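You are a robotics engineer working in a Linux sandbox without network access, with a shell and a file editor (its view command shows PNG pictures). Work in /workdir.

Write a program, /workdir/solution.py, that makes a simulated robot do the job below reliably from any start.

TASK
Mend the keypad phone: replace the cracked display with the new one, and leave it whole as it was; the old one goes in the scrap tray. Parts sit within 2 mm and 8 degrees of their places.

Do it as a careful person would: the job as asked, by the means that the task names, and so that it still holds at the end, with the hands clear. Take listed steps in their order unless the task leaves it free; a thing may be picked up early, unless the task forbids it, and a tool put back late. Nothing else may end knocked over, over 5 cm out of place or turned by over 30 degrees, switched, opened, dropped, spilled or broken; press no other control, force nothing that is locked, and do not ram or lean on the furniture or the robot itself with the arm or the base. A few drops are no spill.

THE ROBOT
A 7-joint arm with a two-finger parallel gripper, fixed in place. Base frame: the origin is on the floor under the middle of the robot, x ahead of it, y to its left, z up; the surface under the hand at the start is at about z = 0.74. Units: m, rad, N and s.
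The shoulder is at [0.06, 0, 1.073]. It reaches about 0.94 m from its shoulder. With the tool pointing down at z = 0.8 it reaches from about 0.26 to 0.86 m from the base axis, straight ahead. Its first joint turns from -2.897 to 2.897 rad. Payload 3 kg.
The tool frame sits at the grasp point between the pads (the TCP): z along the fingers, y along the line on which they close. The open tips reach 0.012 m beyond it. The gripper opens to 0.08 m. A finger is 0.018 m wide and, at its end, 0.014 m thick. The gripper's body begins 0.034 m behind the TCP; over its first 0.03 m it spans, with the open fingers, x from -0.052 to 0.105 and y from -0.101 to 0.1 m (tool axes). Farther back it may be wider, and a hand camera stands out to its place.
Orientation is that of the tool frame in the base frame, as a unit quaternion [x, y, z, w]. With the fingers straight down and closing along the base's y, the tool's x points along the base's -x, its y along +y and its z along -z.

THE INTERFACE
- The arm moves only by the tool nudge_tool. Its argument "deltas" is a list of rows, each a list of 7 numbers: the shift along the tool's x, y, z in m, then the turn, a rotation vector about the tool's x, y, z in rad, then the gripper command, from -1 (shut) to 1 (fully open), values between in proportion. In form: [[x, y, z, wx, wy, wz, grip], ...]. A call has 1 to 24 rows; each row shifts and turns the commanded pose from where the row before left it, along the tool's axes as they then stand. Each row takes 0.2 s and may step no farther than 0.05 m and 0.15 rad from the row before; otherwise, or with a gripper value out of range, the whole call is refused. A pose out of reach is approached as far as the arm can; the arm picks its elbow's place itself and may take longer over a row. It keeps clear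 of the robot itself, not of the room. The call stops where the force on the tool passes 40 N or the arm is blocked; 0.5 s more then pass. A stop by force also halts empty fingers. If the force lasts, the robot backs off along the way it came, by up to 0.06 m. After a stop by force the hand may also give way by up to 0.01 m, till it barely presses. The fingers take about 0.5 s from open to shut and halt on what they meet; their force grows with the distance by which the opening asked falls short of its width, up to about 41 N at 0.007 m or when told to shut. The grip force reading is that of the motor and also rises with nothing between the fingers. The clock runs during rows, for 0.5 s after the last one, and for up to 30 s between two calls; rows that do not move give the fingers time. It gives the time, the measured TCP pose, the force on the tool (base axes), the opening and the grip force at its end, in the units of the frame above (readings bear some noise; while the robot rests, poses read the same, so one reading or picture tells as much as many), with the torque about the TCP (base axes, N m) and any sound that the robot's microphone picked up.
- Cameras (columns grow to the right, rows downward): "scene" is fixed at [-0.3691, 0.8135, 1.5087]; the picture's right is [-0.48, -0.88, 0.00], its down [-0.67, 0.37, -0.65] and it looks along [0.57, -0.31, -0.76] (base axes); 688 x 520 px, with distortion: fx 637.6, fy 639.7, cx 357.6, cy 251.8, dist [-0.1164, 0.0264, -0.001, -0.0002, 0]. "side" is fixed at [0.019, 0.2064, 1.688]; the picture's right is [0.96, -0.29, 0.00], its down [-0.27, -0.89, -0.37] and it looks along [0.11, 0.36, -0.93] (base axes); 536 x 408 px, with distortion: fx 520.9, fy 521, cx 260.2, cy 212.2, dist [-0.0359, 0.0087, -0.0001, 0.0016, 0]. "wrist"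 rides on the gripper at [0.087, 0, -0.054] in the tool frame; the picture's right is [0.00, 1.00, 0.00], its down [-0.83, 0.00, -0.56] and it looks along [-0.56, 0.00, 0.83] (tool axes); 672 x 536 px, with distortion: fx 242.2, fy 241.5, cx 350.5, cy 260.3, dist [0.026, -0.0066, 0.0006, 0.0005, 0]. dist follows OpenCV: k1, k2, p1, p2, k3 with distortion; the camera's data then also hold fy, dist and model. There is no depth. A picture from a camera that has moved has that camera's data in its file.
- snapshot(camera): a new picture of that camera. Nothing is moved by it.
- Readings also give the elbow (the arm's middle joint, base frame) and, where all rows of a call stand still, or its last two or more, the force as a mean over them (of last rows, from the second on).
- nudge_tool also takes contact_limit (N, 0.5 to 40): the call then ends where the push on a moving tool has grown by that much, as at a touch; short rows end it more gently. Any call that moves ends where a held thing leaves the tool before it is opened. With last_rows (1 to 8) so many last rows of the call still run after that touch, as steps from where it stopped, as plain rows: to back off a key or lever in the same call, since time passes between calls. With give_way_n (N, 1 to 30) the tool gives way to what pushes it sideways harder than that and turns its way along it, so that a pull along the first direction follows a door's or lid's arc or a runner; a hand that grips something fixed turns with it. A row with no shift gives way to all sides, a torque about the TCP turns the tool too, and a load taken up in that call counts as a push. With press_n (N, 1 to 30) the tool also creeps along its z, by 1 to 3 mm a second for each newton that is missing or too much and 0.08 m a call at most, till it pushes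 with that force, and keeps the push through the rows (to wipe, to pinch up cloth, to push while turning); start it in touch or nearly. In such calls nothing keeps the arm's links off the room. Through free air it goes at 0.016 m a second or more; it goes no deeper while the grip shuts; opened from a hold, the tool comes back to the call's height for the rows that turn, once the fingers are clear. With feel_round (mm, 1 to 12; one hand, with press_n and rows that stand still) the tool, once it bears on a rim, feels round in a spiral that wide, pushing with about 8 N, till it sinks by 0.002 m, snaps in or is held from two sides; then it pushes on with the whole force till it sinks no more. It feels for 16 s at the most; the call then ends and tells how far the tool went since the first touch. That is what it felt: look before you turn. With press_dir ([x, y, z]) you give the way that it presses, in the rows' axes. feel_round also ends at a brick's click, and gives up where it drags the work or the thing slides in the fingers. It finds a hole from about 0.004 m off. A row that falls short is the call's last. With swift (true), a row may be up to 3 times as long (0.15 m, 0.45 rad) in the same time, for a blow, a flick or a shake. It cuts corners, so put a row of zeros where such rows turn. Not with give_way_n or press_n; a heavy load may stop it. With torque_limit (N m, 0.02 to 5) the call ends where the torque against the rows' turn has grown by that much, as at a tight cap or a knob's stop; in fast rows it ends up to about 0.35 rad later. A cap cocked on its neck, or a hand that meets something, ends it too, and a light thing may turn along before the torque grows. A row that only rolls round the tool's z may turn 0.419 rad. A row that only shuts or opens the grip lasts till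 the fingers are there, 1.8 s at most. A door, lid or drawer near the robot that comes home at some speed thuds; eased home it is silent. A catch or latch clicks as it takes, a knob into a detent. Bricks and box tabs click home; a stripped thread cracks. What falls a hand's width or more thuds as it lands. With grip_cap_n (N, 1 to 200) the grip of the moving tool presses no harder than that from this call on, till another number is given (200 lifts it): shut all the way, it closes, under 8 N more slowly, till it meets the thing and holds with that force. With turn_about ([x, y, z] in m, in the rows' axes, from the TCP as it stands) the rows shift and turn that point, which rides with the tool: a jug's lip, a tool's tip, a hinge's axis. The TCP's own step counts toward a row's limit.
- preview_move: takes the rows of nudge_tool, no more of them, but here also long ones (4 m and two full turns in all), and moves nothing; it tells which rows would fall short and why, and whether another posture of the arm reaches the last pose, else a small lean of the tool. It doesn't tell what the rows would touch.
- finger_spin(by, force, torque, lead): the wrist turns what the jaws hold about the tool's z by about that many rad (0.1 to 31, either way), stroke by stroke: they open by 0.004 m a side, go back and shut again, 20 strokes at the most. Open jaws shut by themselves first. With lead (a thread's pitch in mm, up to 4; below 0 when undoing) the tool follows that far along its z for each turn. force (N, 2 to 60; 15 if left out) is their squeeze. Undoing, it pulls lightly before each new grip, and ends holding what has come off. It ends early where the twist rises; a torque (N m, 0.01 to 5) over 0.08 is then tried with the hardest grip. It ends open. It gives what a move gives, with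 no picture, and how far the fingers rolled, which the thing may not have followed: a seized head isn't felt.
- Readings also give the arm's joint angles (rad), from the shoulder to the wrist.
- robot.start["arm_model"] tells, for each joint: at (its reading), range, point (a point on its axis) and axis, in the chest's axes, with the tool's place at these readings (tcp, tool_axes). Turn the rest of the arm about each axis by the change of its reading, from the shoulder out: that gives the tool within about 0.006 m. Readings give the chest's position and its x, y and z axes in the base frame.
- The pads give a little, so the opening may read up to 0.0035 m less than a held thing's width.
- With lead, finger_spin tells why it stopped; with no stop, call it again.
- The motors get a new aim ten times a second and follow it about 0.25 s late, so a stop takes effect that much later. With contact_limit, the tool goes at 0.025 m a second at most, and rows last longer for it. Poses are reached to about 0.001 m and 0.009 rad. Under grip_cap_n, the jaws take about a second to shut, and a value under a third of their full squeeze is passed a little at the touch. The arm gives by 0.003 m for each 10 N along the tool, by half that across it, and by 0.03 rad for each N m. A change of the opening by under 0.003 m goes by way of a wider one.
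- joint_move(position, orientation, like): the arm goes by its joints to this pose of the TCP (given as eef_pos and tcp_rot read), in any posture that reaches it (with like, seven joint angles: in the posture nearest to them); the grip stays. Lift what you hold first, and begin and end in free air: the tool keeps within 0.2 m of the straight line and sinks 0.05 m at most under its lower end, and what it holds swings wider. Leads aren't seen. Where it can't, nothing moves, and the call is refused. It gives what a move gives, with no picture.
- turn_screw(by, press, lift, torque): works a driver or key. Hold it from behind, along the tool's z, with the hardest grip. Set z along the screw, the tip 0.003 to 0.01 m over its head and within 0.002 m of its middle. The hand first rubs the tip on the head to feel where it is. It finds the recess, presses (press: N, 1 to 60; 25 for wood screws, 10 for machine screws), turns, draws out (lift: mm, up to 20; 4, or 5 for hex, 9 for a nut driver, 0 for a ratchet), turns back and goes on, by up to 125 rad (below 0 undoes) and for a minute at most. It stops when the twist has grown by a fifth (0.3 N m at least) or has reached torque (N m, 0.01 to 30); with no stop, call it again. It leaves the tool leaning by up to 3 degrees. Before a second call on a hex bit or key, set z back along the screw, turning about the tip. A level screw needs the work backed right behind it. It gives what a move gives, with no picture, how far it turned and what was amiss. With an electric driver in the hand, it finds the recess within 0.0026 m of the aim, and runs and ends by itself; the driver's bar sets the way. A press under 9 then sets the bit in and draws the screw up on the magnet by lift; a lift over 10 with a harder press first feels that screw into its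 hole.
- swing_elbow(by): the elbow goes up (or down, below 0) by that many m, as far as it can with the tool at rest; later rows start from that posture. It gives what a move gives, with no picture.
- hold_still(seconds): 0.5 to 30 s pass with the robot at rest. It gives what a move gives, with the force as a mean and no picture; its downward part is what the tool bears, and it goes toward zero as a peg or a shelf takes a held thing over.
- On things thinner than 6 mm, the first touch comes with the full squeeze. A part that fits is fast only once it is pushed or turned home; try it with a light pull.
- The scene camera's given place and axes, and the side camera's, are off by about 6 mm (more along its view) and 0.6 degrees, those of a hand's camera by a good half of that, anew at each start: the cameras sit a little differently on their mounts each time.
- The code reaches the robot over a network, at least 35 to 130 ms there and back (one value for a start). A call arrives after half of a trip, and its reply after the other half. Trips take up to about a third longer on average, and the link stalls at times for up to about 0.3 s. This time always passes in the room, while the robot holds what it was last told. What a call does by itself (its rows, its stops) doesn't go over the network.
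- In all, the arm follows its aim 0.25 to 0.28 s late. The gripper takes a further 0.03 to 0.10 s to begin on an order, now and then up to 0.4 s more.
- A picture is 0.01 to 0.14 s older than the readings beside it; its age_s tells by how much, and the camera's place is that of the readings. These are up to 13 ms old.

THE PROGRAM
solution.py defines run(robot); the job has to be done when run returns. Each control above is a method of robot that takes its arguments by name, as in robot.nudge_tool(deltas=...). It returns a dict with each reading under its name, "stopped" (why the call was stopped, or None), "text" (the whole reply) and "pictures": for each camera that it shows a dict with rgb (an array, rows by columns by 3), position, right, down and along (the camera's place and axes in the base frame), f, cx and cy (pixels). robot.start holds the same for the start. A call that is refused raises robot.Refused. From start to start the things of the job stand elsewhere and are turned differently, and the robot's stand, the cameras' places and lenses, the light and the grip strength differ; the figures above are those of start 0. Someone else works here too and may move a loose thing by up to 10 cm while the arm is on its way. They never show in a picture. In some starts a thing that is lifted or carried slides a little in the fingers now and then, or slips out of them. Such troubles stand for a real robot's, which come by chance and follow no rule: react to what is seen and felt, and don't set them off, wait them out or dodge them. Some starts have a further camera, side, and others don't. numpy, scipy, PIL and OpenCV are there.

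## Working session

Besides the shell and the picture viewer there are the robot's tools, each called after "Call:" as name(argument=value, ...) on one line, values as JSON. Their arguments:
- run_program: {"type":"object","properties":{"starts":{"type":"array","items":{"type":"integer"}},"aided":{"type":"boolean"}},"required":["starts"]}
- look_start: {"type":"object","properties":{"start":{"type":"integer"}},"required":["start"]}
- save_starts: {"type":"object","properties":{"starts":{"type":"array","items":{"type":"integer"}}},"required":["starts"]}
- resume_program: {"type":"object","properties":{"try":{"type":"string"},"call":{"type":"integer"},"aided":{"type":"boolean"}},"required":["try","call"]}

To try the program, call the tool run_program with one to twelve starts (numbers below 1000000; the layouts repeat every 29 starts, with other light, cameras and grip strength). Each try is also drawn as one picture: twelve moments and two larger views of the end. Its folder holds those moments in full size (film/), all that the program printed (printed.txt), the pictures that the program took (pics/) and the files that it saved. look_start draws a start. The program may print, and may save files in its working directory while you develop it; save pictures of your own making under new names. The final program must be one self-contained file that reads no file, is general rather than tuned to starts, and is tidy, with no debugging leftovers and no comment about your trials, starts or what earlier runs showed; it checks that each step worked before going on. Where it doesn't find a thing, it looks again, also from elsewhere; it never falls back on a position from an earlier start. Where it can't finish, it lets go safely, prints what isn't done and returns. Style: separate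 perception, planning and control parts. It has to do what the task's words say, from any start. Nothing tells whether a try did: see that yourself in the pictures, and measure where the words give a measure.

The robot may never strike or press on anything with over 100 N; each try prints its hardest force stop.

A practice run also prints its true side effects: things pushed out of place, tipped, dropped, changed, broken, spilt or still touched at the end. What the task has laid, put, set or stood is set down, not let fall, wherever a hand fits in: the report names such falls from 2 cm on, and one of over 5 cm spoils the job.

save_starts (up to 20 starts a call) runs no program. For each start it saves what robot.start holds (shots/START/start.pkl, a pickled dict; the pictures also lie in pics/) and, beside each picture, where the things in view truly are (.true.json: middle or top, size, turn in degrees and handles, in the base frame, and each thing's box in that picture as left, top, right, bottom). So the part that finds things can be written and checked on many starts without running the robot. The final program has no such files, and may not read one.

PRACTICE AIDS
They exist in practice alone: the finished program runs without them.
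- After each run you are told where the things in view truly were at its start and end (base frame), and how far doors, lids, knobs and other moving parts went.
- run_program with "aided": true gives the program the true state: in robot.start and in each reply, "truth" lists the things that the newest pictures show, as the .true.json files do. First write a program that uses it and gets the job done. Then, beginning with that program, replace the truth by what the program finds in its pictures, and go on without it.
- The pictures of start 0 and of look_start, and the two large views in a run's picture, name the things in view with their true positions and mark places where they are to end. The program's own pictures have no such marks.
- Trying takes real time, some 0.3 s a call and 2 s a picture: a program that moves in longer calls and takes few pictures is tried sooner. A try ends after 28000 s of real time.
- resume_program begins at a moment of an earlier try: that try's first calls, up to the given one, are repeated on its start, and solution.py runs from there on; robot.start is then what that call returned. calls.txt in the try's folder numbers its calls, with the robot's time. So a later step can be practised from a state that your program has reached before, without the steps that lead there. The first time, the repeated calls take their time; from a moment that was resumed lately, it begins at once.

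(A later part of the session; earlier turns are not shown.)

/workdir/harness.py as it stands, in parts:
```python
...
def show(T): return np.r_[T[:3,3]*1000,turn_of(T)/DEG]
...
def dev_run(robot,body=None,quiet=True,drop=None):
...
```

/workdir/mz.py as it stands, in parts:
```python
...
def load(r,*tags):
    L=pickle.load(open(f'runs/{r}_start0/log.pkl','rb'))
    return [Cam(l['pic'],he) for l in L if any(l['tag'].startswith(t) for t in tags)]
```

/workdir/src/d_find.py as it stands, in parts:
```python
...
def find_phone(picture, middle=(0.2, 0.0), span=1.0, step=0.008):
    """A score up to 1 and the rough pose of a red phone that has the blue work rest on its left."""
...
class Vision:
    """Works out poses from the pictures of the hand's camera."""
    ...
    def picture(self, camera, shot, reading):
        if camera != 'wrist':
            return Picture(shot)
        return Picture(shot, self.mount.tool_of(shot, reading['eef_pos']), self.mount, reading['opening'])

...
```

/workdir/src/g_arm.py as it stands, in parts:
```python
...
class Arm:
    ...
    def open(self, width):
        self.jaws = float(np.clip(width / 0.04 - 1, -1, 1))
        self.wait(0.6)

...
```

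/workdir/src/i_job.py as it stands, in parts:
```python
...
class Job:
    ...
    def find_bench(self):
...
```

```bash
cd /workdir && cat src/c_fit.py src/d_find.py
```

```text
# ------------------------------------------------ perception: pictures, fits

class Picture:
    """A camera's picture. For the hand's camera, `tool` is the tool's pose and `place` rides on it."""

    def __init__(self, shot, tool=None, mount=None, opening=0.0):
        self.rgb = np.asarray(shot['rgb'], np.float32)
        self.focal = np.array([shot['f'], shot.get('fy', shot['f'])])
        self.middle = np.array([shot['cx'], shot['cy']])
        self.dist = np.array(shot.get('dist', np.zeros(5)), float)
        self.tool, self.mount, self.opening = tool, mount, opening
        self.given = camera_pose(shot)

    @property
    def place(self):
        return self.given if self.tool is None else self.tool @ self.mount.pose

    def project(self, points, place=None):
        place = self.place if place is None else place
        q = (points - place[:3, 3]) @ place[:3, :3]
        depth = np.maximum(q[..., 2], 1e-4)
        x, y = q[..., 0] / depth, q[..., 1] / depth
        r2 = np.minimum(x * x + y * y, 3.5)
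        k1, k2, p1, p2, k3 = self.dist
        k = 1 + r2 * (k1 + r2 * (k2 + r2 * k3))
        u = x * k + 2 * p1 * x * y + p2 * (r2 + 2 * x * x)
        v = y * k + p1 * (r2 + 2 * y * y) + 2 * p2 * x * y
        return np.stack([u, v], -1) * self.focal + self.middle

    def sees(self, points, margin=4):
        """Which points are in the picture and not behind the gripper."""
        uv = self.project(points)
        size = np.array(self.rgb.shape[1::-1])
        seen = np.all((uv > margin) & (uv < size - 1 - margin), -1)
        if self.tool is None:
            return seen
        eye = self.mount.pose[:3, 3]
        ray = apply(inverse(self.tool), points) - eye
        seen &= -ray[..., 0] < BODY_SLOPE * ray[..., 2]
        ray[..., 1] = np.abs(ray[..., 1])
        ray[np.abs(ray) < 1e-9] = 1e-9
        for low, high in FINGER_BOXES:
            offset = np.array([0, self.opening / 2, 0]) - eye * (1, 0, 1)
            a, b = (low + offset) / ray, (high + offset) / ray
            enter, leave = np.minimum(a, b).max(-1), np.maximum(a, b).min(-1)
            seen &= ~((enter < leave) & (enter < 1))
        return seen

    def slopes(self, blur):
        smooth = cv2.GaussianBlur(self.rgb, (0, 0), blur)
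        return cv2.Sobel(smooth, -1, 1, 0) / 8, cv2.Sobel(smooth, -1, 0, 1) / 8


def sample(image, uv):
    uv = uv.astype(np.float32)
    return cv2.remap(image, uv[..., 0], uv[..., 1], cv2.INTER_LINEAR)


BODY_SLOPE = np.tan(70 * DEG)
FINGER_BOXES = np.array([[(-10, -0.5, -12), (10, 15, 12.5)], [(-13, 2, -45), (13, 60, -3)]]) * MM


def camera_pose(shot):
    T = np.eye(4)
    T[:3, :3] = Rotation.from_matrix(np.array([shot['right'], shot['down'], shot['along']]).T).as_matrix()
    T[:3, 3] = shot['position']
    return T


class Mount:
    """The place of the hand's camera on the tool."""

    def __init__(self, start):
        tool = pose(start['eef_pos'], Rotation.from_quat(start['tcp_rot']).as_rotvec())
        self.given = inverse(tool) @ camera_pose(start['pictures']['wrist'])
        self.pose = self.given.copy()

    def tool_of(self, shot, position):
        """The tool's pose, with the fine orientation that comes with a picture."""
        T = camera_pose(shot) @ inverse(self.given)
        T[:3, 3] = position
        return T


class Body:
    """An edge model at a pose. `slack` is how far the pose may be off: three shifts, three turns."""

    def __init__(self, edges, T, slack):
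        self.edges, self.pose, self.slack = edges, T.copy(), np.array(slack, float)
        self.centre = np.r_[(edges[:, :2].min(0) + edges[:, :2].max(0)) / 2, edges[:, 2].mean()]
        self.match = 0.0
        self.seen = 0.0

    @property
    def middle(self):
        return apply(self.pose, self.centre)

    def moved(self, step):
        return self.pose @ pose(step[:3]) @ about(self.centre, step[3:])

    def outline(self, picture, T=None):
        """The visible outline points (own frame), their pixels, outward normals there, and row numbers."""
        T = self.pose if T is None else T
        e = self.edges
        eye = apply(inverse(T), picture.place[:3, 3])
        facing = np.sum((eye[:2] - e[:, :2]) * e[:, 4:6], 1) > 0
        points = np.c_[e[:, :2], np.where(facing, e[:, 3], e[:, 2])]
        rows = np.flatnonzero(picture.sees(apply(T, points)))
        points = points[rows]
        along = np.c_[-e[rows, 5], e[rows, 4], np.zeros(len(rows))]
        uv = picture.project(apply(T, points))
        tangent = picture.project(apply(T, points + 0.2 * MM * along)) - uv
        tangent /= np.maximum(np.linalg.norm(tangent, axis=1, keepdims=True), 1e-9)
        return points, uv, np.c_[-tangent[:, 1], tangent[:, 0]], rows


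def contrast(change, hue):
    """How well an outward change of colour fits an edge whose inside has more of this hue."""
    known = np.any(hue != 0, -1)
    return np.where(known, -np.sum(change * hue, -1), 0.7 * np.linalg.norm(change, axis=-1))


def find_edges(picture, uv, normal, hue, reach):
    """Along each normal, the offset (px) and strength of the best edge within reach."""
    step = 0.5
    s = np.arange(-reach - 2.5, reach + 2.6, step)
    line = uv[:, None] + s[None, :, None] * normal[:, None]
    tangent = np.c_[normal[:, 1], -normal[:, 0]][:, None]
    profile = sum(sample(picture.rgb, line + k * tangent) for k in (-0.8, 0, 0.8)) / 3
    change = gaussian_filter1d(profile, 1.2, axis=1, order=1) / step
    score = contrast(change, hue[:, None])
    inner = score[:, 1:-1]
    peak = (inner >= score[:, :-2]) & (inner > score[:, 2:]) & (np.abs(s[1:-1]) <= reach)
    liking = np.where(peak, np.sqrt(np.maximum(inner, 0)), 0) * np.exp(-0.5 * (s[1:-1] / reach) ** 2)
    i, k = np.arange(len(uv)), liking.argmax(1) + 1
    a, b, c = score[i, k - 1], score[i, k], score[i, k + 1]
    offset = s[k] + step * 0.5 * (c - a) / np.maximum(2 * b - a - c, 1e-6)
    return np.clip(offset, -reach, reach), np.where(liking.max(1) > 0, b, 0)


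def search(body, pictures, shifts, turns=((0, 0, 0),), blur=0.8):
    """Moves the body by the shift and the turn at which most of its edges show."""
    shifts = np.asarray(shifts, float)
    best = (-1, body.pose)
    slopes = [p.slopes(blur) for p in pictures]
    for turn in turns:
        T = body.moved((0, 0, 0, *turn))
        score = np.zeros(len(shifts))
        for picture, (du, dv) in zip(pictures, slopes):
            points, _, normal, rows = body.outline(picture, T)
            if len(rows):
                uv = picture.project(apply(T, points)[None] + (shifts @ body.pose[:3, :3].T)[:, None])
                change = sample(du, uv) * normal[:, :1] + sample(dv, uv) * normal[:, 1:]
                score += np.tanh(np.maximum(contrast(change, body.edges[rows, 6:]), 0) * blur / 15).sum(1)
        if score.max() > best[0]:
            best = (score.max(), pose(body.pose[:3, :3] @ shifts[score.argmax()]) @ T)
    body.pose = best[1]


def grid(x=0.0, y=0.0, z=0.0, step=0.5 * MM):
    """Shifts that cover plus and minus these ranges."""
    axes = [np.arange(-round(r / step), round(r / step) + 1) * step for r in (x, y, z)]
    return np.stack(np.meshgrid(*axes), -1).reshape(-1, 3)


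def fan(axis, span, step):
    """Turns about one axis that cover plus and minus this span."""
    return np.outer(np.arange(-round(span / step), round(span / step) + 1) * step, np.eye(3)[axis])


def cone(span, step):
    """Tilts to all sides that cover this span."""
    return [x + y for x in fan(0, span, step) for y in fan(1, span, step) if np.linalg.norm(x + y) < span + step / 2]


def plan_view(picture, T, x, y, z):
    """The picture as seen from above on the plane z of frame T, and where it shows that plane."""
    points = apply(T, np.stack(np.broadcast_arrays(x[None], y[:, None], z), -1))
    return sample(picture.rgb, picture.project(points)), picture.sees(points)


def printed_edges(pictures, T, x0, x1, y0, y1, z, step=0.15):
    """Edge rows for the bright print on a level face whose pose is known (mm), less what blur adds to it."""
    x, y = np.arange(x0, x1, step), np.arange(y0, y1, step)
    views = [plan_view(p, T, x * MM, y * MM, z * MM) for p in pictures]
    grey = sum(rgb.mean(2) * seen for rgb, seen in views) / np.maximum(sum(seen for _, seen in views), 1)
    gy, gx = np.gradient(cv2.GaussianBlur(grey, (0, 0), 1.0))
    size = np.hypot(gx, gy)
    unit = 2000 / size.max()
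    ridge = cv2.Canny((gx * unit).astype(np.int16), (gy * unit).astype(np.int16), 900, 900, L2gradient=True)
    j, i = np.nonzero(ridge)
    order = np.argsort(-size[j, i])
    keep = order[np.unique(np.c_[j, i][order] // 8, axis=0, return_index=True)[1]]
    j, i = j[keep], i[keep]
    inward = np.c_[gx[j, i], gy[j, i]] / size[j, i, None]
    return edge_points(np.c_[x[i], y[j]] + 0.15 * inward, -inward, z, z, BRIGHT)


def fit(bodies, pictures, reaches=(4, 3, 2, 2), mount_slack=None):
    """Moves the bodies (and, with mount_slack, the camera's mount) till their edges meet the pictures'."""
    mount = pictures[0].mount
    slack = np.concatenate([b.slack for b in bodies] + [np.zeros(6) if mount_slack is None else mount_slack])
    free = np.flatnonzero(slack > 0)
    total = np.zeros(len(slack))
    for reach in reaches:
        marks = []
        for picture in pictures:
            for index, body in enumerate(bodies):
                points, uv, normal, rows = body.outline(picture)
                if len(rows):
                    offset, strength = find_edges(picture, uv, normal, body.edges[rows, 6:], reach)
                    weight = np.clip((strength - 2.0) / 6.0, 0, 1)
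                    marks.append((picture, index, points, uv + offset[:, None] * normal, normal, weight))
        if not marks:
            return

        def misses(x):
            poses = [b.moved(x[6 * i:6 * i + 6]) for i, b in enumerate(bodies)]
            eye = pose(x[-6:-3], x[-3:])
            return np.concatenate([
                np.sum((p.project(apply(poses[i], points), p.place @ eye) - found) * normal, 1)
                for p, i, points, found, normal, _ in marks])

        x = np.zeros(len(slack))
        first = misses(x)
        J = np.stack([(misses(np.eye(len(x))[k] * 1e-5) - first) / 1e-5 for k in free], 1)
        trust = np.concatenate([m[5] for m in marks])
        prior = 1 / slack[free] ** 2
        for scale in np.geomspace(reach, max(0.35, reach / 6), 6):
            w = trust / (1 + ((first + J @ x[free]) / scale) ** 2) ** 2 / EDGE_NOISE ** 2
            x[free] = -np.linalg.solve(J.T @ (J * w[:, None]) + np.diag(prior), J.T @ (w * first) + prior * total[free])
        total += x
        for i, body in enumerate(bodies):
            body.pose = body.moved(x[6 * i:6 * i + 6])
        if mount_slack is not None:
            mount.pose = mount.pose @ pose(x[-6:-3], x[-3:])
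    good = (np.abs(first + J @ x[free]) < 0.8) & (trust > 0.15)
    owner = np.concatenate([np.full(len(m[2]), m[1]) for m in marks])
    for i, body in enumerate(bodies):
        count = np.sum(owner == i)
        body.match = good[owner == i].sum() / max(count, 1)
        body.seen = count / len(body.edges) / len(pictures)


EDGE_NOISE = 1.0


# ------------------------------------------------- perception: finding things

TABLE = 0.74
REST_TOP, PEDESTAL_TOP, TRAY_FLOOR, BOARD_TOP = 0.005, 0.013, 0.004, 0.03
BOARD = TABLE + BOARD_TOP
REST_BESIDE_PHONE = pose((-0.155, -0.015, -BOARD_TOP))
BENCH, NEARBY = ((-0.3, 0.33), (-0.22, 0.14)), ((-0.07, 0.07), (-0.07, 0.07))


def tint(rgb, hue, low, high):
    """From 0 to 1, how much of this hue the pixels have."""
    return np.clip((rgb @ np.float32(hue) / (rgb.sum(-1) + 30) - low) / (high - low), 0, 1)


def find_phone(picture, middle=(0.2, 0.0), span=1.0, step=0.008):
    """A score up to 1 and the rough pose of a red phone that has the blue work rest on its left."""
    axis = np.arange(-span, span, step)
    maps = []
    for z, hue, low, high in ((TABLE + REST_TOP, BLUE, 0.15, 0.28), (BOARD + 0.007, RED, 0.2, 0.5)):
        rgb, seen = plan_view(picture, pose((*middle, 0)), axis, axis, z)
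        maps.append(np.float32(tint(rgb, hue, low, high) * seen))
    reach = np.arange(-round(0.32 / step), round(0.32 / step) + 1) * step
    dx, dy = np.meshgrid(reach, reach)

    def box(x, y, half_x, half_y):
        inside = np.clip((half_x - np.abs(x)) / step + 0.5, 0, 1) * np.clip((half_y - np.abs(y)) / step + 0.5, 0, 1)
        return np.float32(inside / inside.sum())

    best = (0.0, None)
    for yaw in np.arange(-np.pi, np.pi, 5 * DEG):
        x, y = dx * np.cos(yaw) + dy * np.sin(yaw), dy * np.cos(yaw) - dx * np.sin(yaw)
        rest = box(x - REST_BESIDE_PHONE[0, 3], y - REST_BESIDE_PHONE[1, 3], 0.075, 0.13)
        blue, red = (cv2.filter2D(image, -1, kernel, borderType=cv2.BORDER_CONSTANT)
                     for image, kernel in zip(maps, (rest, box(x, y, 0.028, 0.06))))
        score = blue * np.sqrt(np.clip(red / 0.6, 0, 1))
        j, i = np.unravel_index(score.argmax(), score.shape)
        if score[j, i] > best[0]:
            best = (float(score[j, i]), level(middle[0] + axis[i], middle[1] + axis[j], BOARD, yaw))
    return best


def scan(edges, pictures, T, bounds, count=4):
    """The scores and poses in the plane of frame T, within its bounds, at which a shape's edges show best."""
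    centre = (edges[:, :2].min(0) + edges[:, :2].max(0)) / 2
    points = edges[np.unique(np.linspace(0, len(edges) - 1, 70).astype(int))]
    offsets = points[:, :2] - centre
    radius = np.linalg.norm(offsets, axis=1).max()
    step = float(np.clip(radius / 18, 0.8 * MM, 2.5 * MM))
    pad = int(radius / step) + 2
    x, y = (np.arange(low - pad * step, high + pad * step, step) for low, high in bounds)
    hues, kinds = np.unique(np.float32(points[:, 6:]), axis=0, return_inverse=True)
    ways = np.arange(16) * np.pi / 8
    response = np.zeros((len(hues), len(ways), len(y), len(x)), np.float32)
    views = np.zeros((len(y), len(x)), np.float32)
    for picture in pictures:
        rgb, seen = plan_view(picture, T, x, y, np.median(edges[:, 2]))
        rgb = cv2.GaussianBlur(rgb, (0, 0), 0.6)
        gx, gy = cv2.Sobel(rgb, -1, 1, 0) / 8, cv2.Sobel(rgb, -1, 0, 1) / 8
        views += seen
        for k, way in enumerate(ways):
            across = gx * np.float32(np.cos(way)) + gy * np.float32(np.sin(way))
            along = np.linalg.norm(gy * np.float32(np.cos(way)) - gx * np.float32(np.sin(way)), axis=-1)
            for h, hue in enumerate(hues):
                strength = np.tanh(np.maximum(contrast(across, hue) - 0.5 * along, 0) / 10) * seen
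                response[h, k] += cv2.dilate(np.float32(strength), np.ones((2, 2)), anchor=(k // 8, k // 8))
    response /= np.maximum(views, 1.5)
    best = np.zeros((len(y) - 2 * pad, len(x) - 2 * pad), np.float32)
    best_yaw = np.zeros_like(best)
    for yaw in np.linspace(-np.pi, np.pi, 4 * int(radius / step) + 4, endpoint=False):
        cells = np.rint(offsets @ level(0, 0, 0, yaw)[:2, :2].T / step).astype(int) + pad
        bins = np.rint((np.arctan2(points[:, 5], points[:, 4]) + yaw) / ways[1]).astype(int) % len(ways)
        score = np.zeros_like(best)
        for (i, j), h, k in zip(cells, kinds.ravel(), bins):
            score += response[h, k, j:j + best.shape[0], i:i + best.shape[1]]
        best_yaw[score > best] = yaw
        best = np.maximum(best, score)
    found = []
    for _ in range(count):
        j, i = np.unravel_index(best.argmax(), best.shape)
        found.append((best[j, i], T @ level(x[i + pad], y[j + pad], 0, best_yaw[j, i]) @ pose((*-centre, 0))))
        cv2.circle(best, (int(i), int(j)), max(3, pad // 4), 0, -1)
    return found


def crack_level(pictures, T):
    """How much fine bright line work a display's glass shows."""
    x, y = np.arange(-13, 13, 0.3) * MM, np.arange(9, 38, 0.3) * MM
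    levels = []
    for picture in pictures:
        rgb, seen = plan_view(picture, T, x, y, 4.2 * MM)
        grey = rgb.mean(2)
        lines = cv2.morphologyEx(cv2.GaussianBlur(grey, (0, 0), 1), cv2.MORPH_TOPHAT, np.ones((9, 9)))
        if seen.mean() > 0.5:
            levels.append(np.percentile(lines[seen], 90))
    return max(levels, default=0.0)


class Vision:
    """Works out poses from the pictures of the hand's camera."""

    def __init__(self, start):
        self.mount = Mount(start)
        self.shapes = {name: np.vstack(rows) for name, rows in EDGES.items()}
        self.shapes['phone'] = np.vstack([self.shapes['cover'], self.shapes['rocker']])

    def picture(self, camera, shot, reading):
        if camera != 'wrist':
            return Picture(shot)
        return Picture(shot, self.mount.tool_of(shot, reading['eef_pos']), self.mount, reading['opening'])

    def place_phone(self, picture, rough):
        """The phone's pose to a few mm, from one picture from above; None if it is not there."""
        score, T = find_phone(picture, rough[:2, 3], span=0.4, step=0.005)
        if score < 0.5:
            return None
        phone = Body(self.shapes['phone'], T, (0.005, 0.005, 0.003, 0, 0, 0.05))
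        search(phone, [picture], grid(0.012, 0.012, step=MM), fan(2, 6 * DEG, DEG), blur=1.2)
        fit([phone], [picture], reaches=(3, 2, 2))
        return phone.pose if phone.match > 0.5 else None

    def calibrate(self, pictures, rough, height_slack):
        """Fits the camera's mount, the phone and the work rest together; learns the print of the keys."""
        self.mount.pose = self.mount.given.copy()
        phone = Body(self.shapes['phone'], rough, (0.01, 0.01, height_slack, 0.001, 0.001, 0.05))
        rest = Body(self.shapes['rest'], rough @ REST_BESIDE_PHONE, (0.01, 0.01, 0.005, 0.001, 0.001, 0.05))
        fit([phone, rest], pictures, (12, 8, 6, 4, 3, 2, 2), mount_slack=[0.005] * 3 + [0.01] * 3)
        if phone.match < 0.7 or rest.match < 0.4:
            return None
        digits = printed_edges(pictures, phone.pose, -17, 17, -50, -20, 8.7)
        self.shapes['keypad'] = np.vstack(EDGES['keypad'] + [digits])
        return [level(*body.pose[:3, 3], yaw_of(body.pose)) for body in (phone, rest)]

    def locate(self, shape, pictures, guess):
        """The shape fitted to close pictures, starting near a guess and casting wider while the fit is poor."""
        trials = []
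        for shifts, turns, lean in ((grid(1.5 * MM, 2 * MM), fan(2, 0, 1), 0.08),
                                    (grid(6 * MM, 6 * MM, 3 * MM, step=MM), fan(2, 12 * DEG, 3 * DEG), 0.08),
                                    (grid(4 * MM, 4 * MM, 3 * MM, step=MM), cone(20 * DEG, 10 * DEG), 0.3)):
            body = Body(self.shapes[shape], guess, (0.003, 0.003, 0.002, lean, lean, 0.08))
            search(body, pictures, shifts, turns)
            fit([body], pictures, reaches=(3, 2, 2) if lean < 0.1 else (3, 3, 2, 2, 2))
            trials.append(body)
            if body.match > 0.88:
                break
        return max(trials, key=lambda body: body.match)

    def locate_flat(self, shape, pictures, T):
        """The pose refined for a shape that is known to lie level at this height."""
        body = Body(self.shapes[shape], T, (0.001, 0.001, 0, 0, 0, 0.02))
        fit([body], pictures, reaches=(2, 2))
        return body.pose

    def locate_held(self, shape, picture, hold):
        """The shape fitted between the fingers, where it can only have slid along the pads or turned on them."""
        trials = []
        for shifts, turns, give in ((grid(0, 1.5 * MM), fan(0, 0, 1), 0.15 * MM),
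                                    (grid(0, 10 * MM, 4 * MM), fan(0, 21 * DEG, 3 * DEG), 0.6 * MM)):
            body = Body(self.shapes[shape], picture.tool @ hold, (0.0005, 0.002, give, 0.03, 0.03, 0.02))
            search(body, [picture], shifts, turns, blur=0.7)
            fit([body], [picture], reaches=(3, 2, 2))
            trials.append(body)
            if body.match > 0.7:
                break
        return trials[-1] if trials[-1].match > trials[0].match + 0.08 else trials[0]

    def candidates(self, shape, pictures, planes, bounds):
        """Poses in or near these planes at which the shape may lie, the likeliest first."""
        finds = [find for plane in planes for find in scan(self.shapes[shape], pictures, plane, bounds)]
        bodies = []
        for _, T in sorted(finds, key=lambda find: -find[0])[:16]:
            bodies.append(Body(self.shapes[shape], T, (0.005, 0.005, 0.005, 0.2, 0.2, 0.15)))
            fit(bodies[-1:], pictures, reaches=(5, 4, 3, 2, 2))
        kept = []
        for body in sorted(bodies, key=lambda body: -body.match):
            if body.match > 0.45 and all(np.linalg.norm(body.middle - other.middle) > 0.008 for other in kept):
                kept.append(body)
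        return kept
```

```bash
cd /workdir && cat > t23.py <<'EOF'
import pickle,sys,glob,os,time
from harness import *
for s in [0,145,146,147,155,161,169,170,173,174,175,184,190,198,203,204,213,219,227,232,261]:
    f=f'shots/{s}/start.pkl'
    if not os.path.exists(f): print(s,'none'); continue
    S=pickle.load(open(f,'rb'))
    V=Vision(S)
    out=[]
    for cam,shot in S['pictures'].items():
        sc,T=find_phone(V.picture(cam,shot,S)); out.append((cam,round(sc,2),None if T is None else np.round(show(T)[[0,1,5]]).tolist()))
    print(s,s%29,S['eef_pos'],S['joint angles'],S['elbow'][2],out)
EOF
python t23.py; ls runs | tail -20; cat ev.py
```

```text
0 0 [-0.1232, 0.4693, 1.0291] [1.435, -0.093, 0.503, 2.279, 0.056, 0.944, 1.902] 1.3946 [('scene', 0.95, [128.0, 600.0, -0.0]), ('wrist', 0.8, [112.0, 600.0, -0.0]), ('side', 0.82, [120.0, 600.0, -0.0])]
145 0 [0.1826, 0.4523, 1.055] [1.293, -0.216, 0.012, 2.356, 0.003, 1.002, 1.304] 1.4 [('scene', 0.9, [96.0, 608.0, -0.0]), ('wrist', 0.11, [208.0, 632.0, 10.0]), ('side', 0.88, [136.0, 600.0, -0.0])]
146 1 [0.3556, -0.3859, 1.0473] [-0.881, -0.155, -0.035, 2.313, -0.007, 0.986, -0.913] 1.4002 [('scene', 0.85, [448.0, -424.0, -90.0]), ('wrist', 0.78, [440.0, -424.0, -90.0]), ('side', 0.33, [440.0, -416.0, -90.0])]
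147 2 [0.01, 0.4905, 1.0688] [0.763, -0.248, 0.867, 2.251, 0.216, 1.063, 1.508] 1.3905 [('scene', 0.68, [264.0, 544.0, -0.0]), ('wrist', 0.79, [264.0, 552.0, -0.0]), ('side', 0.93, [280.0, 560.0, -0.0])]
155 10 [0.3379, 0.4194, 1.0814] [0.97, -0.14, 0.014, 2.203, 0.002, 1.079, 0.983] 1.3999 [('scene', 0.81, [136.0, 712.0, -0.0]), ('wrist', 0.01, [360.0, 200.0, 30.0]), ('side', 0.91, [112.0, 688.0, -0.0])]
161 16 [0.1139, 0.4633, 1.0795] [1.297, -0.251, 0.15, 2.323, 0.042, 1.068, 1.421] 1.3989 [('scene', 0.79, [272.0, 656.0, -0.0]), ('wrist', 0.87, [264.0, 648.0, -0.0]), ('side', 0.75, [272.0, 664.0, -0.0])]
169 24 [-0.1318, 0.4669, 1.0872] [1.438, -0.159, 0.501, 2.187, 0.086, 1.096, 1.895] 1.3969 [('scene', 0.96, [224.0, 608.0, -0.0]), ('wrist', 0.85, [208.0, 592.0, -0.0]), ('side', 0.94, [216.0, 608.0, -0.0])]
170 25 [0.2595, 0.4591, 1.0583] [1.133, -0.126, 0.026, 2.248, 0.003, 1.019, 1.157] 1.3973 [('scene', 0.87, [640.0, 336.0, -45.0]), ('wrist', 0.89, [648.0, 344.0, -45.0]), ('side', 0.79, [648.0, 336.0, -45.0])]
173 28 [0.1826, 0.4185, 1.0279] [1.285, -0.281, 0.002, 2.496, 0.0, 0.927, 1.286] 1.3981 [('scene', 0.85, [584.0, 416.0, -45.0]), ('wrist', 0.9, [576.0, 416.0, -45.0]), ('side', 0.82, [592.0, 408.0, -45.0])]
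174 0 [0.318, 0.4607, 1.0932] [1.026, -0.075, 0.033, 2.1, 0.003, 1.117, 1.058] 1.3917 [('scene', 0.97, [120.0, 592.0, -0.0]), ('wrist', 0.0, [288.0, -56.0, -65.0]), ('side', 0.95, [120.0, 608.0, -0.0])]
175 1 [0.355, -0.3303, 1.0726] [0.059, -0.473, -0.827, 2.389, -0.382, 1.115, -0.536] 1.3799 [('scene', 0.81, [440.0, -424.0, -90.0]), ('wrist', 0.8, [440.0, -424.0, -90.0]), ('side', 0.66, [448.0, -424.0, -90.0])]
184 10 [0.3242, 0.1877, 1.0974] [0.602, -0.742, 0.014, 2.67, 0.01, 1.213, 0.609] 1.3619 [('scene', 0.91, [112.0, 696.0, -0.0]), ('wrist', 0.0, [296.0, -152.0, -65.0]), ('side', 0.91, [128.0, 720.0, -0.0])]
190 16 [0.2669, 0.4624, 1.0555] [1.136, -0.105, 0.014, 2.232, 0.002, 1.012, 1.15] 1.3938 [('scene', 0.78, [264.0, 624.0, -0.0]), ('wrist', 0.43, [272.0, 648.0, -0.0]), ('side', 0.85, [272.0, 640.0, -0.0])]
198 24 [-0.1337, 0.5391, 1.0285] [2.171, 0.12, -0.264, 2.035, 0.037, 0.99, 1.89] 1.3783 [('scene', 0.45, [224.0, 592.0, -0.0]), ('wrist', 0.87, [208.0, 600.0, -0.0]), ('side', 0.91, [224.0, 592.0, -0.0])]
203 0 [0.172, 0.5214, 1.0695] [1.346, -0.04, 0.014, 2.121, 0.0, 1.061, 1.36] 1.3923 [('scene', 0.96, [112.0, 600.0, -0.0]), ('wrist', 0.19, [224.0, 624.0, 5.0]), ('side', 0.88, [104.0, 600.0, -0.0])]
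204 1 [0.3669, -0.2039, 1.0104] [-0.113, -0.531, -0.48, 2.709, -0.295, 0.934, -0.356] 1.3845 [('scene', 0.67, [448.0, -424.0, -90.0]), ('wrist', 0.61, [448.0, -416.0, -90.0]), ('side', 0.46, [448.0, -424.0, -90.0])]
213 10 [0.2333, 0.4198, 1.0814] [1.171, -0.288, 0.007, 2.358, 0.002, 1.072, 1.178] 1.4 [('scene', 0.84, [112.0, 720.0, -0.0]), ('wrist', 0.0, [320.0, 184.0, 35.0]), ('side', 0.89, [120.0, 696.0, -0.0])]
219 16 [0.4015, 0.2293, 1.0362] [0.576, -0.372, 0.014, 2.557, 0.007, 0.956, 0.586] 1.3982 [('scene', 0.93, [264.0, 656.0, -0.0]), ('wrist', 0.0, [392.0, -120.0, -65.0]), ('side', 0.89, [264.0, 648.0, -0.0])]
227 24 [0.0722, 0.4248, 1.0227] [1.159, -0.332, 0.377, 2.534, 0.152, 0.922, 1.426] 1.3982 [('scene', 0.83, [224.0, 608.0, -0.0]), ('wrist', 0.81, [224.0, 600.0, -0.0]), ('side', 0.76, [224.0, 592.0, -0.0])]
232 0 [0.1052, 0.5254, 1.063] [1.449, -0.052, 0.035, 2.154, 0.003, 1.037, 1.482] 1.3955 [('scene', 0.93, [120.0, 600.0, -0.0]), ('wrist', 0.42, [128.0, 600.0, -0.0]), ('side', 0.89, [112.0, 608.0, -0.0])]
261 0 [0.3696, 0.2777, 1.0743] [0.723, -0.401, 0.009, 2.482, 0.003, 1.063, 0.728] 1.3941 [('scene', 0.9, [128.0, 592.0, -0.0]), ('wrist', 0.0, [320.0, -136.0, -65.0]), ('side', 0.89, [120.0, 600.0, -0.0])]
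026_start3
026_start5
026_start7
027_start16
027_start18
027_start20
027_start21
028_start109
028_start111
028_start113
028_start114
028_start116
028_start117
028_start118
028_start119
028_start120
028_start122
028_start123
028_start124
029_start116
import sys,glob,re
for d in sorted(glob.glob(f'runs/{sys.argv[1]}*')):
    import os
    f=d+'/dev.txt' if os.path.exists(d+'/dev.txt') else d+'/printed.txt'
    out=[]
    for l in open(f):
        if l.startswith('=='): out.append('|'+''.join(w[0] for w in l.split('#')[0].split()[1:]))
        elif l.startswith('The '): out.append('['+l.strip().split(':')[1].split(';')[0].strip()+']')
        elif 'DROP' in l: out.append('DROP')
        elif l.startswith('   rub'): out.append('RUB')
        elif l.startswith('   grip'): out.append('G')
        elif 'tuck (' in l: out.append('T' if 'True' in l else 'tuckFAIL')
        elif l.startswith('NOT') or l.startswith('MENDED') or 'Error' in l: out.append(l.strip())
        else:
            m=re.findall(r'(snap|pop|thud|click|crack\w*) t ',l)
            if m and not l.strip().startswith('grasp'): out.append(m[0].upper())
    print(d[5:],' '.join(out))
```

```bash
cd /workdir && cat > solution.py <<'EOF'
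import sys
sys.path.insert(0,'/workdir')
from harness import *
def body(job):
    print(job.robot.start['joint angles'])
    job.find_bench()
    print(job.arm.reading['joint angles'])
def run(robot): dev_run(robot,body)
EOF
```

```text
(no output)
```

Call:
run_program(starts=[116,147,175,184,198,204], aided=true)

```text
start 116: the program ran to its end; ended at 13 s after 7 calls; force stops 0; side effects: none; picture: runs/031_start116/film.png
truly, at the start (base frame, m): new display middle [0.197, 0.468, 0.755], turned 8.0 degrees; keypad middle [0.12, 0.572, 0.774], turned 0.0 degrees; menu rocker middle [0.12, 0.588, 0.777], turned 0.0 degrees; display frame middle [0.12, 0.625, 0.773], turned 0.0 degrees; front cover middle [0.12, 0.6, 0.774], turned 0.0 degrees; cracked display middle [0.12, 0.621, 0.772], turned 0.0 degrees; scrap top [0.237, 0.643, 0.744], turned -46.0 degrees; nylon washer middle [-0.238, 0.481, 0.755], turned 0.0 degrees; thumb nut middle [-0.193, 0.529, 0.752], turned 180.0 degrees; corner block middle [-0.301, 0.48, 0.753], turned 0.0 degrees; nylon washer middle [-0.238, 0.547, 0.755], turned 0.0 degrees; thumb nut middle [-0.193, 0.582, 0.752], turned 180.0 degrees; corner block middle [-0.298, 0.546, 0.753], turned 90.0 degrees; fittings board middle [-0.25, 0.58, 0.746], turned 0.0 degrees; nylon washer middle [-0.238, 0.613, 0.755], turned 0.0 degrees; thumb nut middle [-0.193, 0.634, 0.752], turned 180.0 degrees
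truly, at the end (base frame, m): new display middle [0.197, 0.468, 0.755], turned 8.0 degrees; keypad middle [0.12, 0.572, 0.774], turned 0.0 degrees; menu rocker middle [0.12, 0.588, 0.777], turned 0.0 degrees; display frame middle [0.12, 0.625, 0.773], turned 0.0 degrees; front cover middle [0.12, 0.6, 0.774], turned 0.0 degrees; cracked display middle [0.12, 0.621, 0.772], turned 0.0 degrees; scrap top [0.237, 0.643, 0.744], turned -46.0 degrees; work rest middle [-0.035, 0.585, 0.75], turned 0.0 degrees; thumb nut middle [-0.193, 0.529, 0.752], turned 180.0 degrees; display rest middle [0.197, 0.468, 0.746], turned 5.0 degrees; thumb nut middle [-0.193, 0.582, 0.752], turned 180.0 degrees; thumb nut middle [-0.193, 0.634, 0.752], turned 180.0 degrees; nylon washer middle [-0.238, 0.481, 0.755], turned 0.0 degrees; nylon washer middle [-0.238, 0.547, 0.755], turned 0.0 degrees; nylon washer middle [-0.238, 0.613, 0.755], turned 0.0 degrees; thumb nut middle [-0.193, 0.687, 0.752], turned 180.0 degrees
ot get to where it was sent') ['scrap the old display', 'fit the cover', 'fit the keypad', 'fit the rocker', 'fit the frame', 'fit the speaker', 'fit the new display']
calls 7 pics 0 sim 13.3 real 15

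start 147: the program ran to its end; ended at 69 s after 33 calls; force stops 0; side effects: none; picture: runs/031_start147/film.png
truly, at the start (base frame, m): new display middle [0.457, 0.488, 0.755], turned -6.0 degrees; keypad middle [0.27, 0.522, 0.774], turned 0.0 degrees; menu rocker middle [0.27, 0.538, 0.777], turned 0.0 degrees; display frame middle [0.27, 0.574, 0.773], turned 0.0 degrees; front cover middle [0.27, 0.55, 0.774], turned 0.0 degrees; cracked display middle [0.27, 0.571, 0.772], turned 0.0 degrees; scrap top [0.425, 0.605, 0.744], turned 0.0 degrees; thumb nut middle [-0.043, 0.479, 0.752], turned 180.0 degrees; thumb nut middle [-0.043, 0.532, 0.752], turned 180.0 degrees; nylon washer middle [-0.088, 0.497, 0.755], turned 0.0 degrees; thumb nut middle [-0.043, 0.584, 0.752], turned 180.0 degrees; nylon washer middle [-0.088, 0.431, 0.755], turned 0.0 degrees; nylon washer middle [-0.088, 0.563, 0.755], turned 0.0 degrees; fittings board middle [-0.1, 0.53, 0.746], turned 0.0 degrees; work rest middle [0.115, 0.535, 0.75], turned 0.0 degrees; thumb nut middle [-0.043, 0.637, 0.752], turned 180.0 degrees
truly, at the end (base frame, m): new display middle [0.457, 0.488, 0.755], turned -6.0 degrees; keypad middle [0.27, 0.522, 0.774], turned 0.0 degrees; menu rocker middle [0.27, 0.538, 0.777], turned 0.0 degrees; display frame middle [0.27, 0.574, 0.773], turned 0.0 degrees; front cover middle [0.27, 0.55, 0.774], turned 0.0 degrees; cracked display middle [0.27, 0.571, 0.772], turned 0.0 degrees; scrap top [0.425, 0.605, 0.744], turned 0.0 degrees; work rest middle [0.115, 0.535, 0.75], turned 0.0 degrees; display rest middle [0.457, 0.488, 0.746], turned -9.0 degrees; scrap tray middle [0.425, 0.605, 0.751], turned 0.0 degrees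; thumb nut middle [-0.043, 0.479, 0.752], turned 180.0 degrees; thumb nut middle [-0.043, 0.532, 0.752], turned 180.0 degrees; keypad phone leaflet middle [0.306, 0.792, 0.873], turned 2.0 degrees; thumb nut middle [-0.043, 0.584, 0.752], turned 180.0 degrees; thumb nut middle [-0.043, 0.637, 0.752], turned 180.0 degrees; nylon washer middle [-0.088, 0.497, 0.755], turned 0.0 degrees
MENDED
calls 33 pics 11 sim 69.0 real 70

start 175: the program ran to its end; ended at 66 s after 33 calls; force stops 0; side effects: none; picture: runs/031_start175/film.png
truly, at the start (base frame, m): new display middle [0.32, -0.545, 0.755], turned -98.0 degrees; keypad middle [0.422, -0.42, 0.774], turned -90.0 degrees; menu rocker middle [0.438, -0.42, 0.777], turned -90.0 degrees; display frame middle [0.475, -0.42, 0.773], turned -90.0 degrees; front cover middle [0.45, -0.42, 0.774], turned -90.0 degrees; cracked display middle [0.471, -0.42, 0.772], turned -90.0 degrees; scrap top [0.505, -0.575, 0.744], turned -90.0 degrees; work rest middle [0.435, -0.265, 0.75], turned -90.0 degrees; thumb nut middle [0.379, -0.107, 0.752], turned 90.0 degrees; display rest middle [0.32, -0.545, 0.746], turned -101.0 degrees; thumb nut middle [0.432, -0.107, 0.752], turned 90.0 degrees; thumb nut middle [0.484, -0.107, 0.752], turned 90.0 degrees; nylon washer middle [0.331, -0.062, 0.755], turned -90.0 degrees; nylon washer middle [0.397, -0.062, 0.755], turned -90.0 degrees; nylon washer middle [0.463, -0.062, 0.755], turned -90.0 degrees; thumb nut middle [0.537, -0.107, 0.752], turned 90.0 degrees
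truly, at the end (base frame, m): new display middle [0.32, -0.545, 0.755], turned -98.0 degrees; keypad middle [0.422, -0.42, 0.774], turned -90.0 degrees; menu rocker middle [0.438, -0.42, 0.777], turned -90.0 degrees; display frame middle [0.475, -0.42, 0.773], turned -90.0 degrees; front cover middle [0.45, -0.42, 0.774], turned -90.0 degrees; cracked display middle [0.471, -0.42, 0.772], turned -90.0 degrees; scrap top [0.505, -0.575, 0.744], turned -90.0 degrees; work rest middle [0.435, -0.265, 0.75], turned -90.0 degrees; display rest middle [0.32, -0.545, 0.746], turned -101.0 degrees; scrap tray middle [0.505, -0.575, 0.751], turned -90.0 degrees; thumb nut middle [0.379, -0.107, 0.752], turned 90.0 degrees; thumb nut middle [0.432, -0.107, 0.752], turned 90.0 degrees; thumb nut middle [0.484, -0.107, 0.752], turned 90.0 degrees; keypad phone leaflet middle [0.7, -0.433, 0.873], turned -90.0 degrees; thumb nut middle [0.537, -0.107, 0.752], turned 90.0 degrees; nylon washer middle [0.397, -0.062, 0.755], turned -90.0 degrees
MENDED
calls 33 pics 11 sim 65.9 real 72

start 184: the program ran to its end; ended at 66 s after 33 calls; force stops 0; side effects: none; picture: runs/031_start184/film.png
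truly, at the start (base frame, m): new display middle [0.289, 0.592, 0.755], turned 15.0 degrees; keypad middle [0.12, 0.672, 0.774], turned 0.0 degrees; menu rocker middle [0.12, 0.688, 0.777], turned 0.0 degrees; display frame middle [0.12, 0.725, 0.773], turned 0.0 degrees; front cover middle [0.12, 0.7, 0.774], turned 0.0 degrees; cracked display middle [0.12, 0.721, 0.772], turned 0.0 degrees; scrap top [0.275, 0.755, 0.744], turned 0.0 degrees
truly, at the end (base frame, m): new display middle [0.289, 0.592, 0.755], turned 15.0 degrees; keypad middle [0.12, 0.672, 0.774], turned 0.0 degrees; menu rocker middle [0.12, 0.688, 0.777], turned 0.0 degrees; display frame middle [0.12, 0.725, 0.773], turned 0.0 degrees; front cover middle [0.12, 0.7, 0.774], turned 0.0 degrees; cracked display middle [0.12, 0.721, 0.772], turned 0.0 degrees; scrap top [0.275, 0.755, 0.744], turned 0.0 degrees; work rest middle [-0.035, 0.685, 0.75], turned 0.0 degrees; display rest middle [0.289, 0.592, 0.746], turned 12.0 degrees; scrap tray middle [0.275, 0.755, 0.751], turned 0.0 degrees; keypad phone leaflet middle [0.119, 0.928, 0.873], turned 0.0 degrees; thumb nut middle [-0.193, 0.629, 0.752], turned 180.0 degrees; thumb nut middle [-0.193, 0.682, 0.752], turned 180.0 degrees; thumb nut middle [-0.193, 0.734, 0.752], turned 180.0 degrees; thumb nut middle [-0.193, 0.787, 0.752], turned 180.0 degrees; nylon washer middle [-0.238, 0.647, 0.755], turned 0.0 degrees
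MENDED
calls 33 pics 11 sim 65.7 real 73

start 198: the program ran to its end; ended at 68 s after 33 calls; force stops 0; side effects: none; picture: runs/031_start198/film.png
truly, at the start (base frame, m): new display middle [0.318, 0.465, 0.755], turned -9.0 degrees; keypad middle [0.22, 0.572, 0.774], turned 0.0 degrees; menu rocker middle [0.22, 0.588, 0.777], turned 0.0 degrees; display frame middle [0.22, 0.625, 0.773], turned 0.0 degrees; front cover middle [0.22, 0.6, 0.774], turned 0.0 degrees; cracked display middle [0.22, 0.621, 0.772], turned 0.0 degrees; scrap top [0.332, 0.649, 0.744], turned -63.0 degrees; nylon washer middle [-0.138, 0.547, 0.755], turned 0.0 degrees; thumb nut middle [-0.093, 0.529, 0.752], turned 180.0 degrees; nylon washer middle [-0.138, 0.481, 0.755], turned 0.0 degrees; thumb nut middle [-0.093, 0.582, 0.752], turned 180.0 degrees; nylon washer middle [-0.138, 0.613, 0.755], turned 0.0 degrees; corner block middle [-0.198, 0.546, 0.753], turned 90.0 degrees; corner block middle [-0.201, 0.48, 0.753], turned 0.0 degrees; fittings board middle [-0.15, 0.58, 0.746], turned 0.0 degrees; corner block middle [-0.198, 0.615, 0.753], turned 180.0 degrees
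truly, at the end (base frame, m): new display middle [0.318, 0.465, 0.755], turned -9.0 degrees; keypad middle [0.22, 0.572, 0.774], turned 0.0 degrees; menu rocker middle [0.22, 0.588, 0.777], turned 0.0 degrees; display frame middle [0.22, 0.625, 0.773], turned 0.0 degrees; front cover middle [0.22, 0.6, 0.774], turned 0.0 degrees; cracked display middle [0.22, 0.621, 0.772], turned 0.0 degrees; scrap top [0.332, 0.649, 0.744], turned -63.0 degrees; work rest middle [0.065, 0.585, 0.75], turned 0.0 degrees; display rest middle [0.318, 0.465, 0.746], turned -12.0 degrees; scrap tray middle [0.332, 0.649, 0.751], turned -63.0 degrees; thumb nut middle [-0.093, 0.529, 0.752], turned 180.0 degrees; keypad phone leaflet middle [0.162, 0.839, 0.873], turned 1.0 degrees; thumb nut middle [-0.093, 0.582, 0.752], turned 180.0 degrees; thumb nut middle [-0.093, 0.634, 0.752], turned 180.0 degrees; thumb nut middle [-0.093, 0.687, 0.752], turned 180.0 degrees; nylon washer middle [-0.138, 0.547, 0.755], turned 0.0 degrees
MENDED
calls 33 pics 11 sim 68.2 real 67

start 204: the program ran to its end; ended at 65 s after 33 calls; force stops 0; side effects: none; picture: runs/031_start204/film.png
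truly, at the start (base frame, m): new display middle [0.32, -0.545, 0.755], turned -98.0 degrees; keypad middle [0.422, -0.42, 0.774], turned -90.0 degrees; menu rocker middle [0.438, -0.42, 0.777], turned -90.0 degrees; display frame middle [0.475, -0.42, 0.773], turned -90.0 degrees; front cover middle [0.45, -0.42, 0.774], turned -90.0 degrees; cracked display middle [0.471, -0.42, 0.772], turned -90.0 degrees; scrap top [0.505, -0.575, 0.744], turned -90.0 degrees; thumb nut middle [0.379, -0.107, 0.752], turned 90.0 degrees; thumb nut middle [0.432, -0.107, 0.752], turned 90.0 degrees; work rest middle [0.435, -0.265, 0.75], turned -90.0 degrees; nylon washer middle [0.397, -0.062, 0.755], turned -90.0 degrees; nylon washer middle [0.331, -0.062, 0.755], turned -90.0 degrees; thumb nut middle [0.484, -0.107, 0.752], turned 90.0 degrees; nylon washer middle [0.463, -0.062, 0.755], turned -90.0 degrees; fittings board middle [0.43, -0.05, 0.746], turned -90.0 degrees; thumb nut middle [0.537, -0.107, 0.752], turned 90.0 degrees
truly, at the end (base frame, m): new display middle [0.32, -0.545, 0.755], turned -98.0 degrees; keypad middle [0.422, -0.42, 0.774], turned -90.0 degrees; menu rocker middle [0.438, -0.42, 0.777], turned -90.0 degrees; display frame middle [0.475, -0.42, 0.773], turned -90.0 degrees; front cover middle [0.45, -0.42, 0.774], turned -90.0 degrees; cracked display middle [0.471, -0.42, 0.772], turned -90.0 degrees; scrap top [0.505, -0.575, 0.744], turned -90.0 degrees; work rest middle [0.435, -0.265, 0.75], turned -90.0 degrees; display rest middle [0.32, -0.545, 0.746], turned -101.0 degrees; scrap tray middle [0.505, -0.575, 0.751], turned -90.0 degrees; thumb nut middle [0.379, -0.107, 0.752], turned 90.0 degrees; thumb nut middle [0.432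, -0.107, 0.752], turned 90.0 degrees; thumb nut middle [0.484, -0.107, 0.752], turned 90.0 degrees; keypad phone leaflet middle [0.7, -0.433, 0.873], turned -90.0 degrees; thumb nut middle [0.537, -0.107, 0.752], turned 90.0 degrees; nylon washer middle [0.397, -0.062, 0.755], turned -90.0 degrees
MENDED
calls 33 pics 11 sim 65.0 real 73
```

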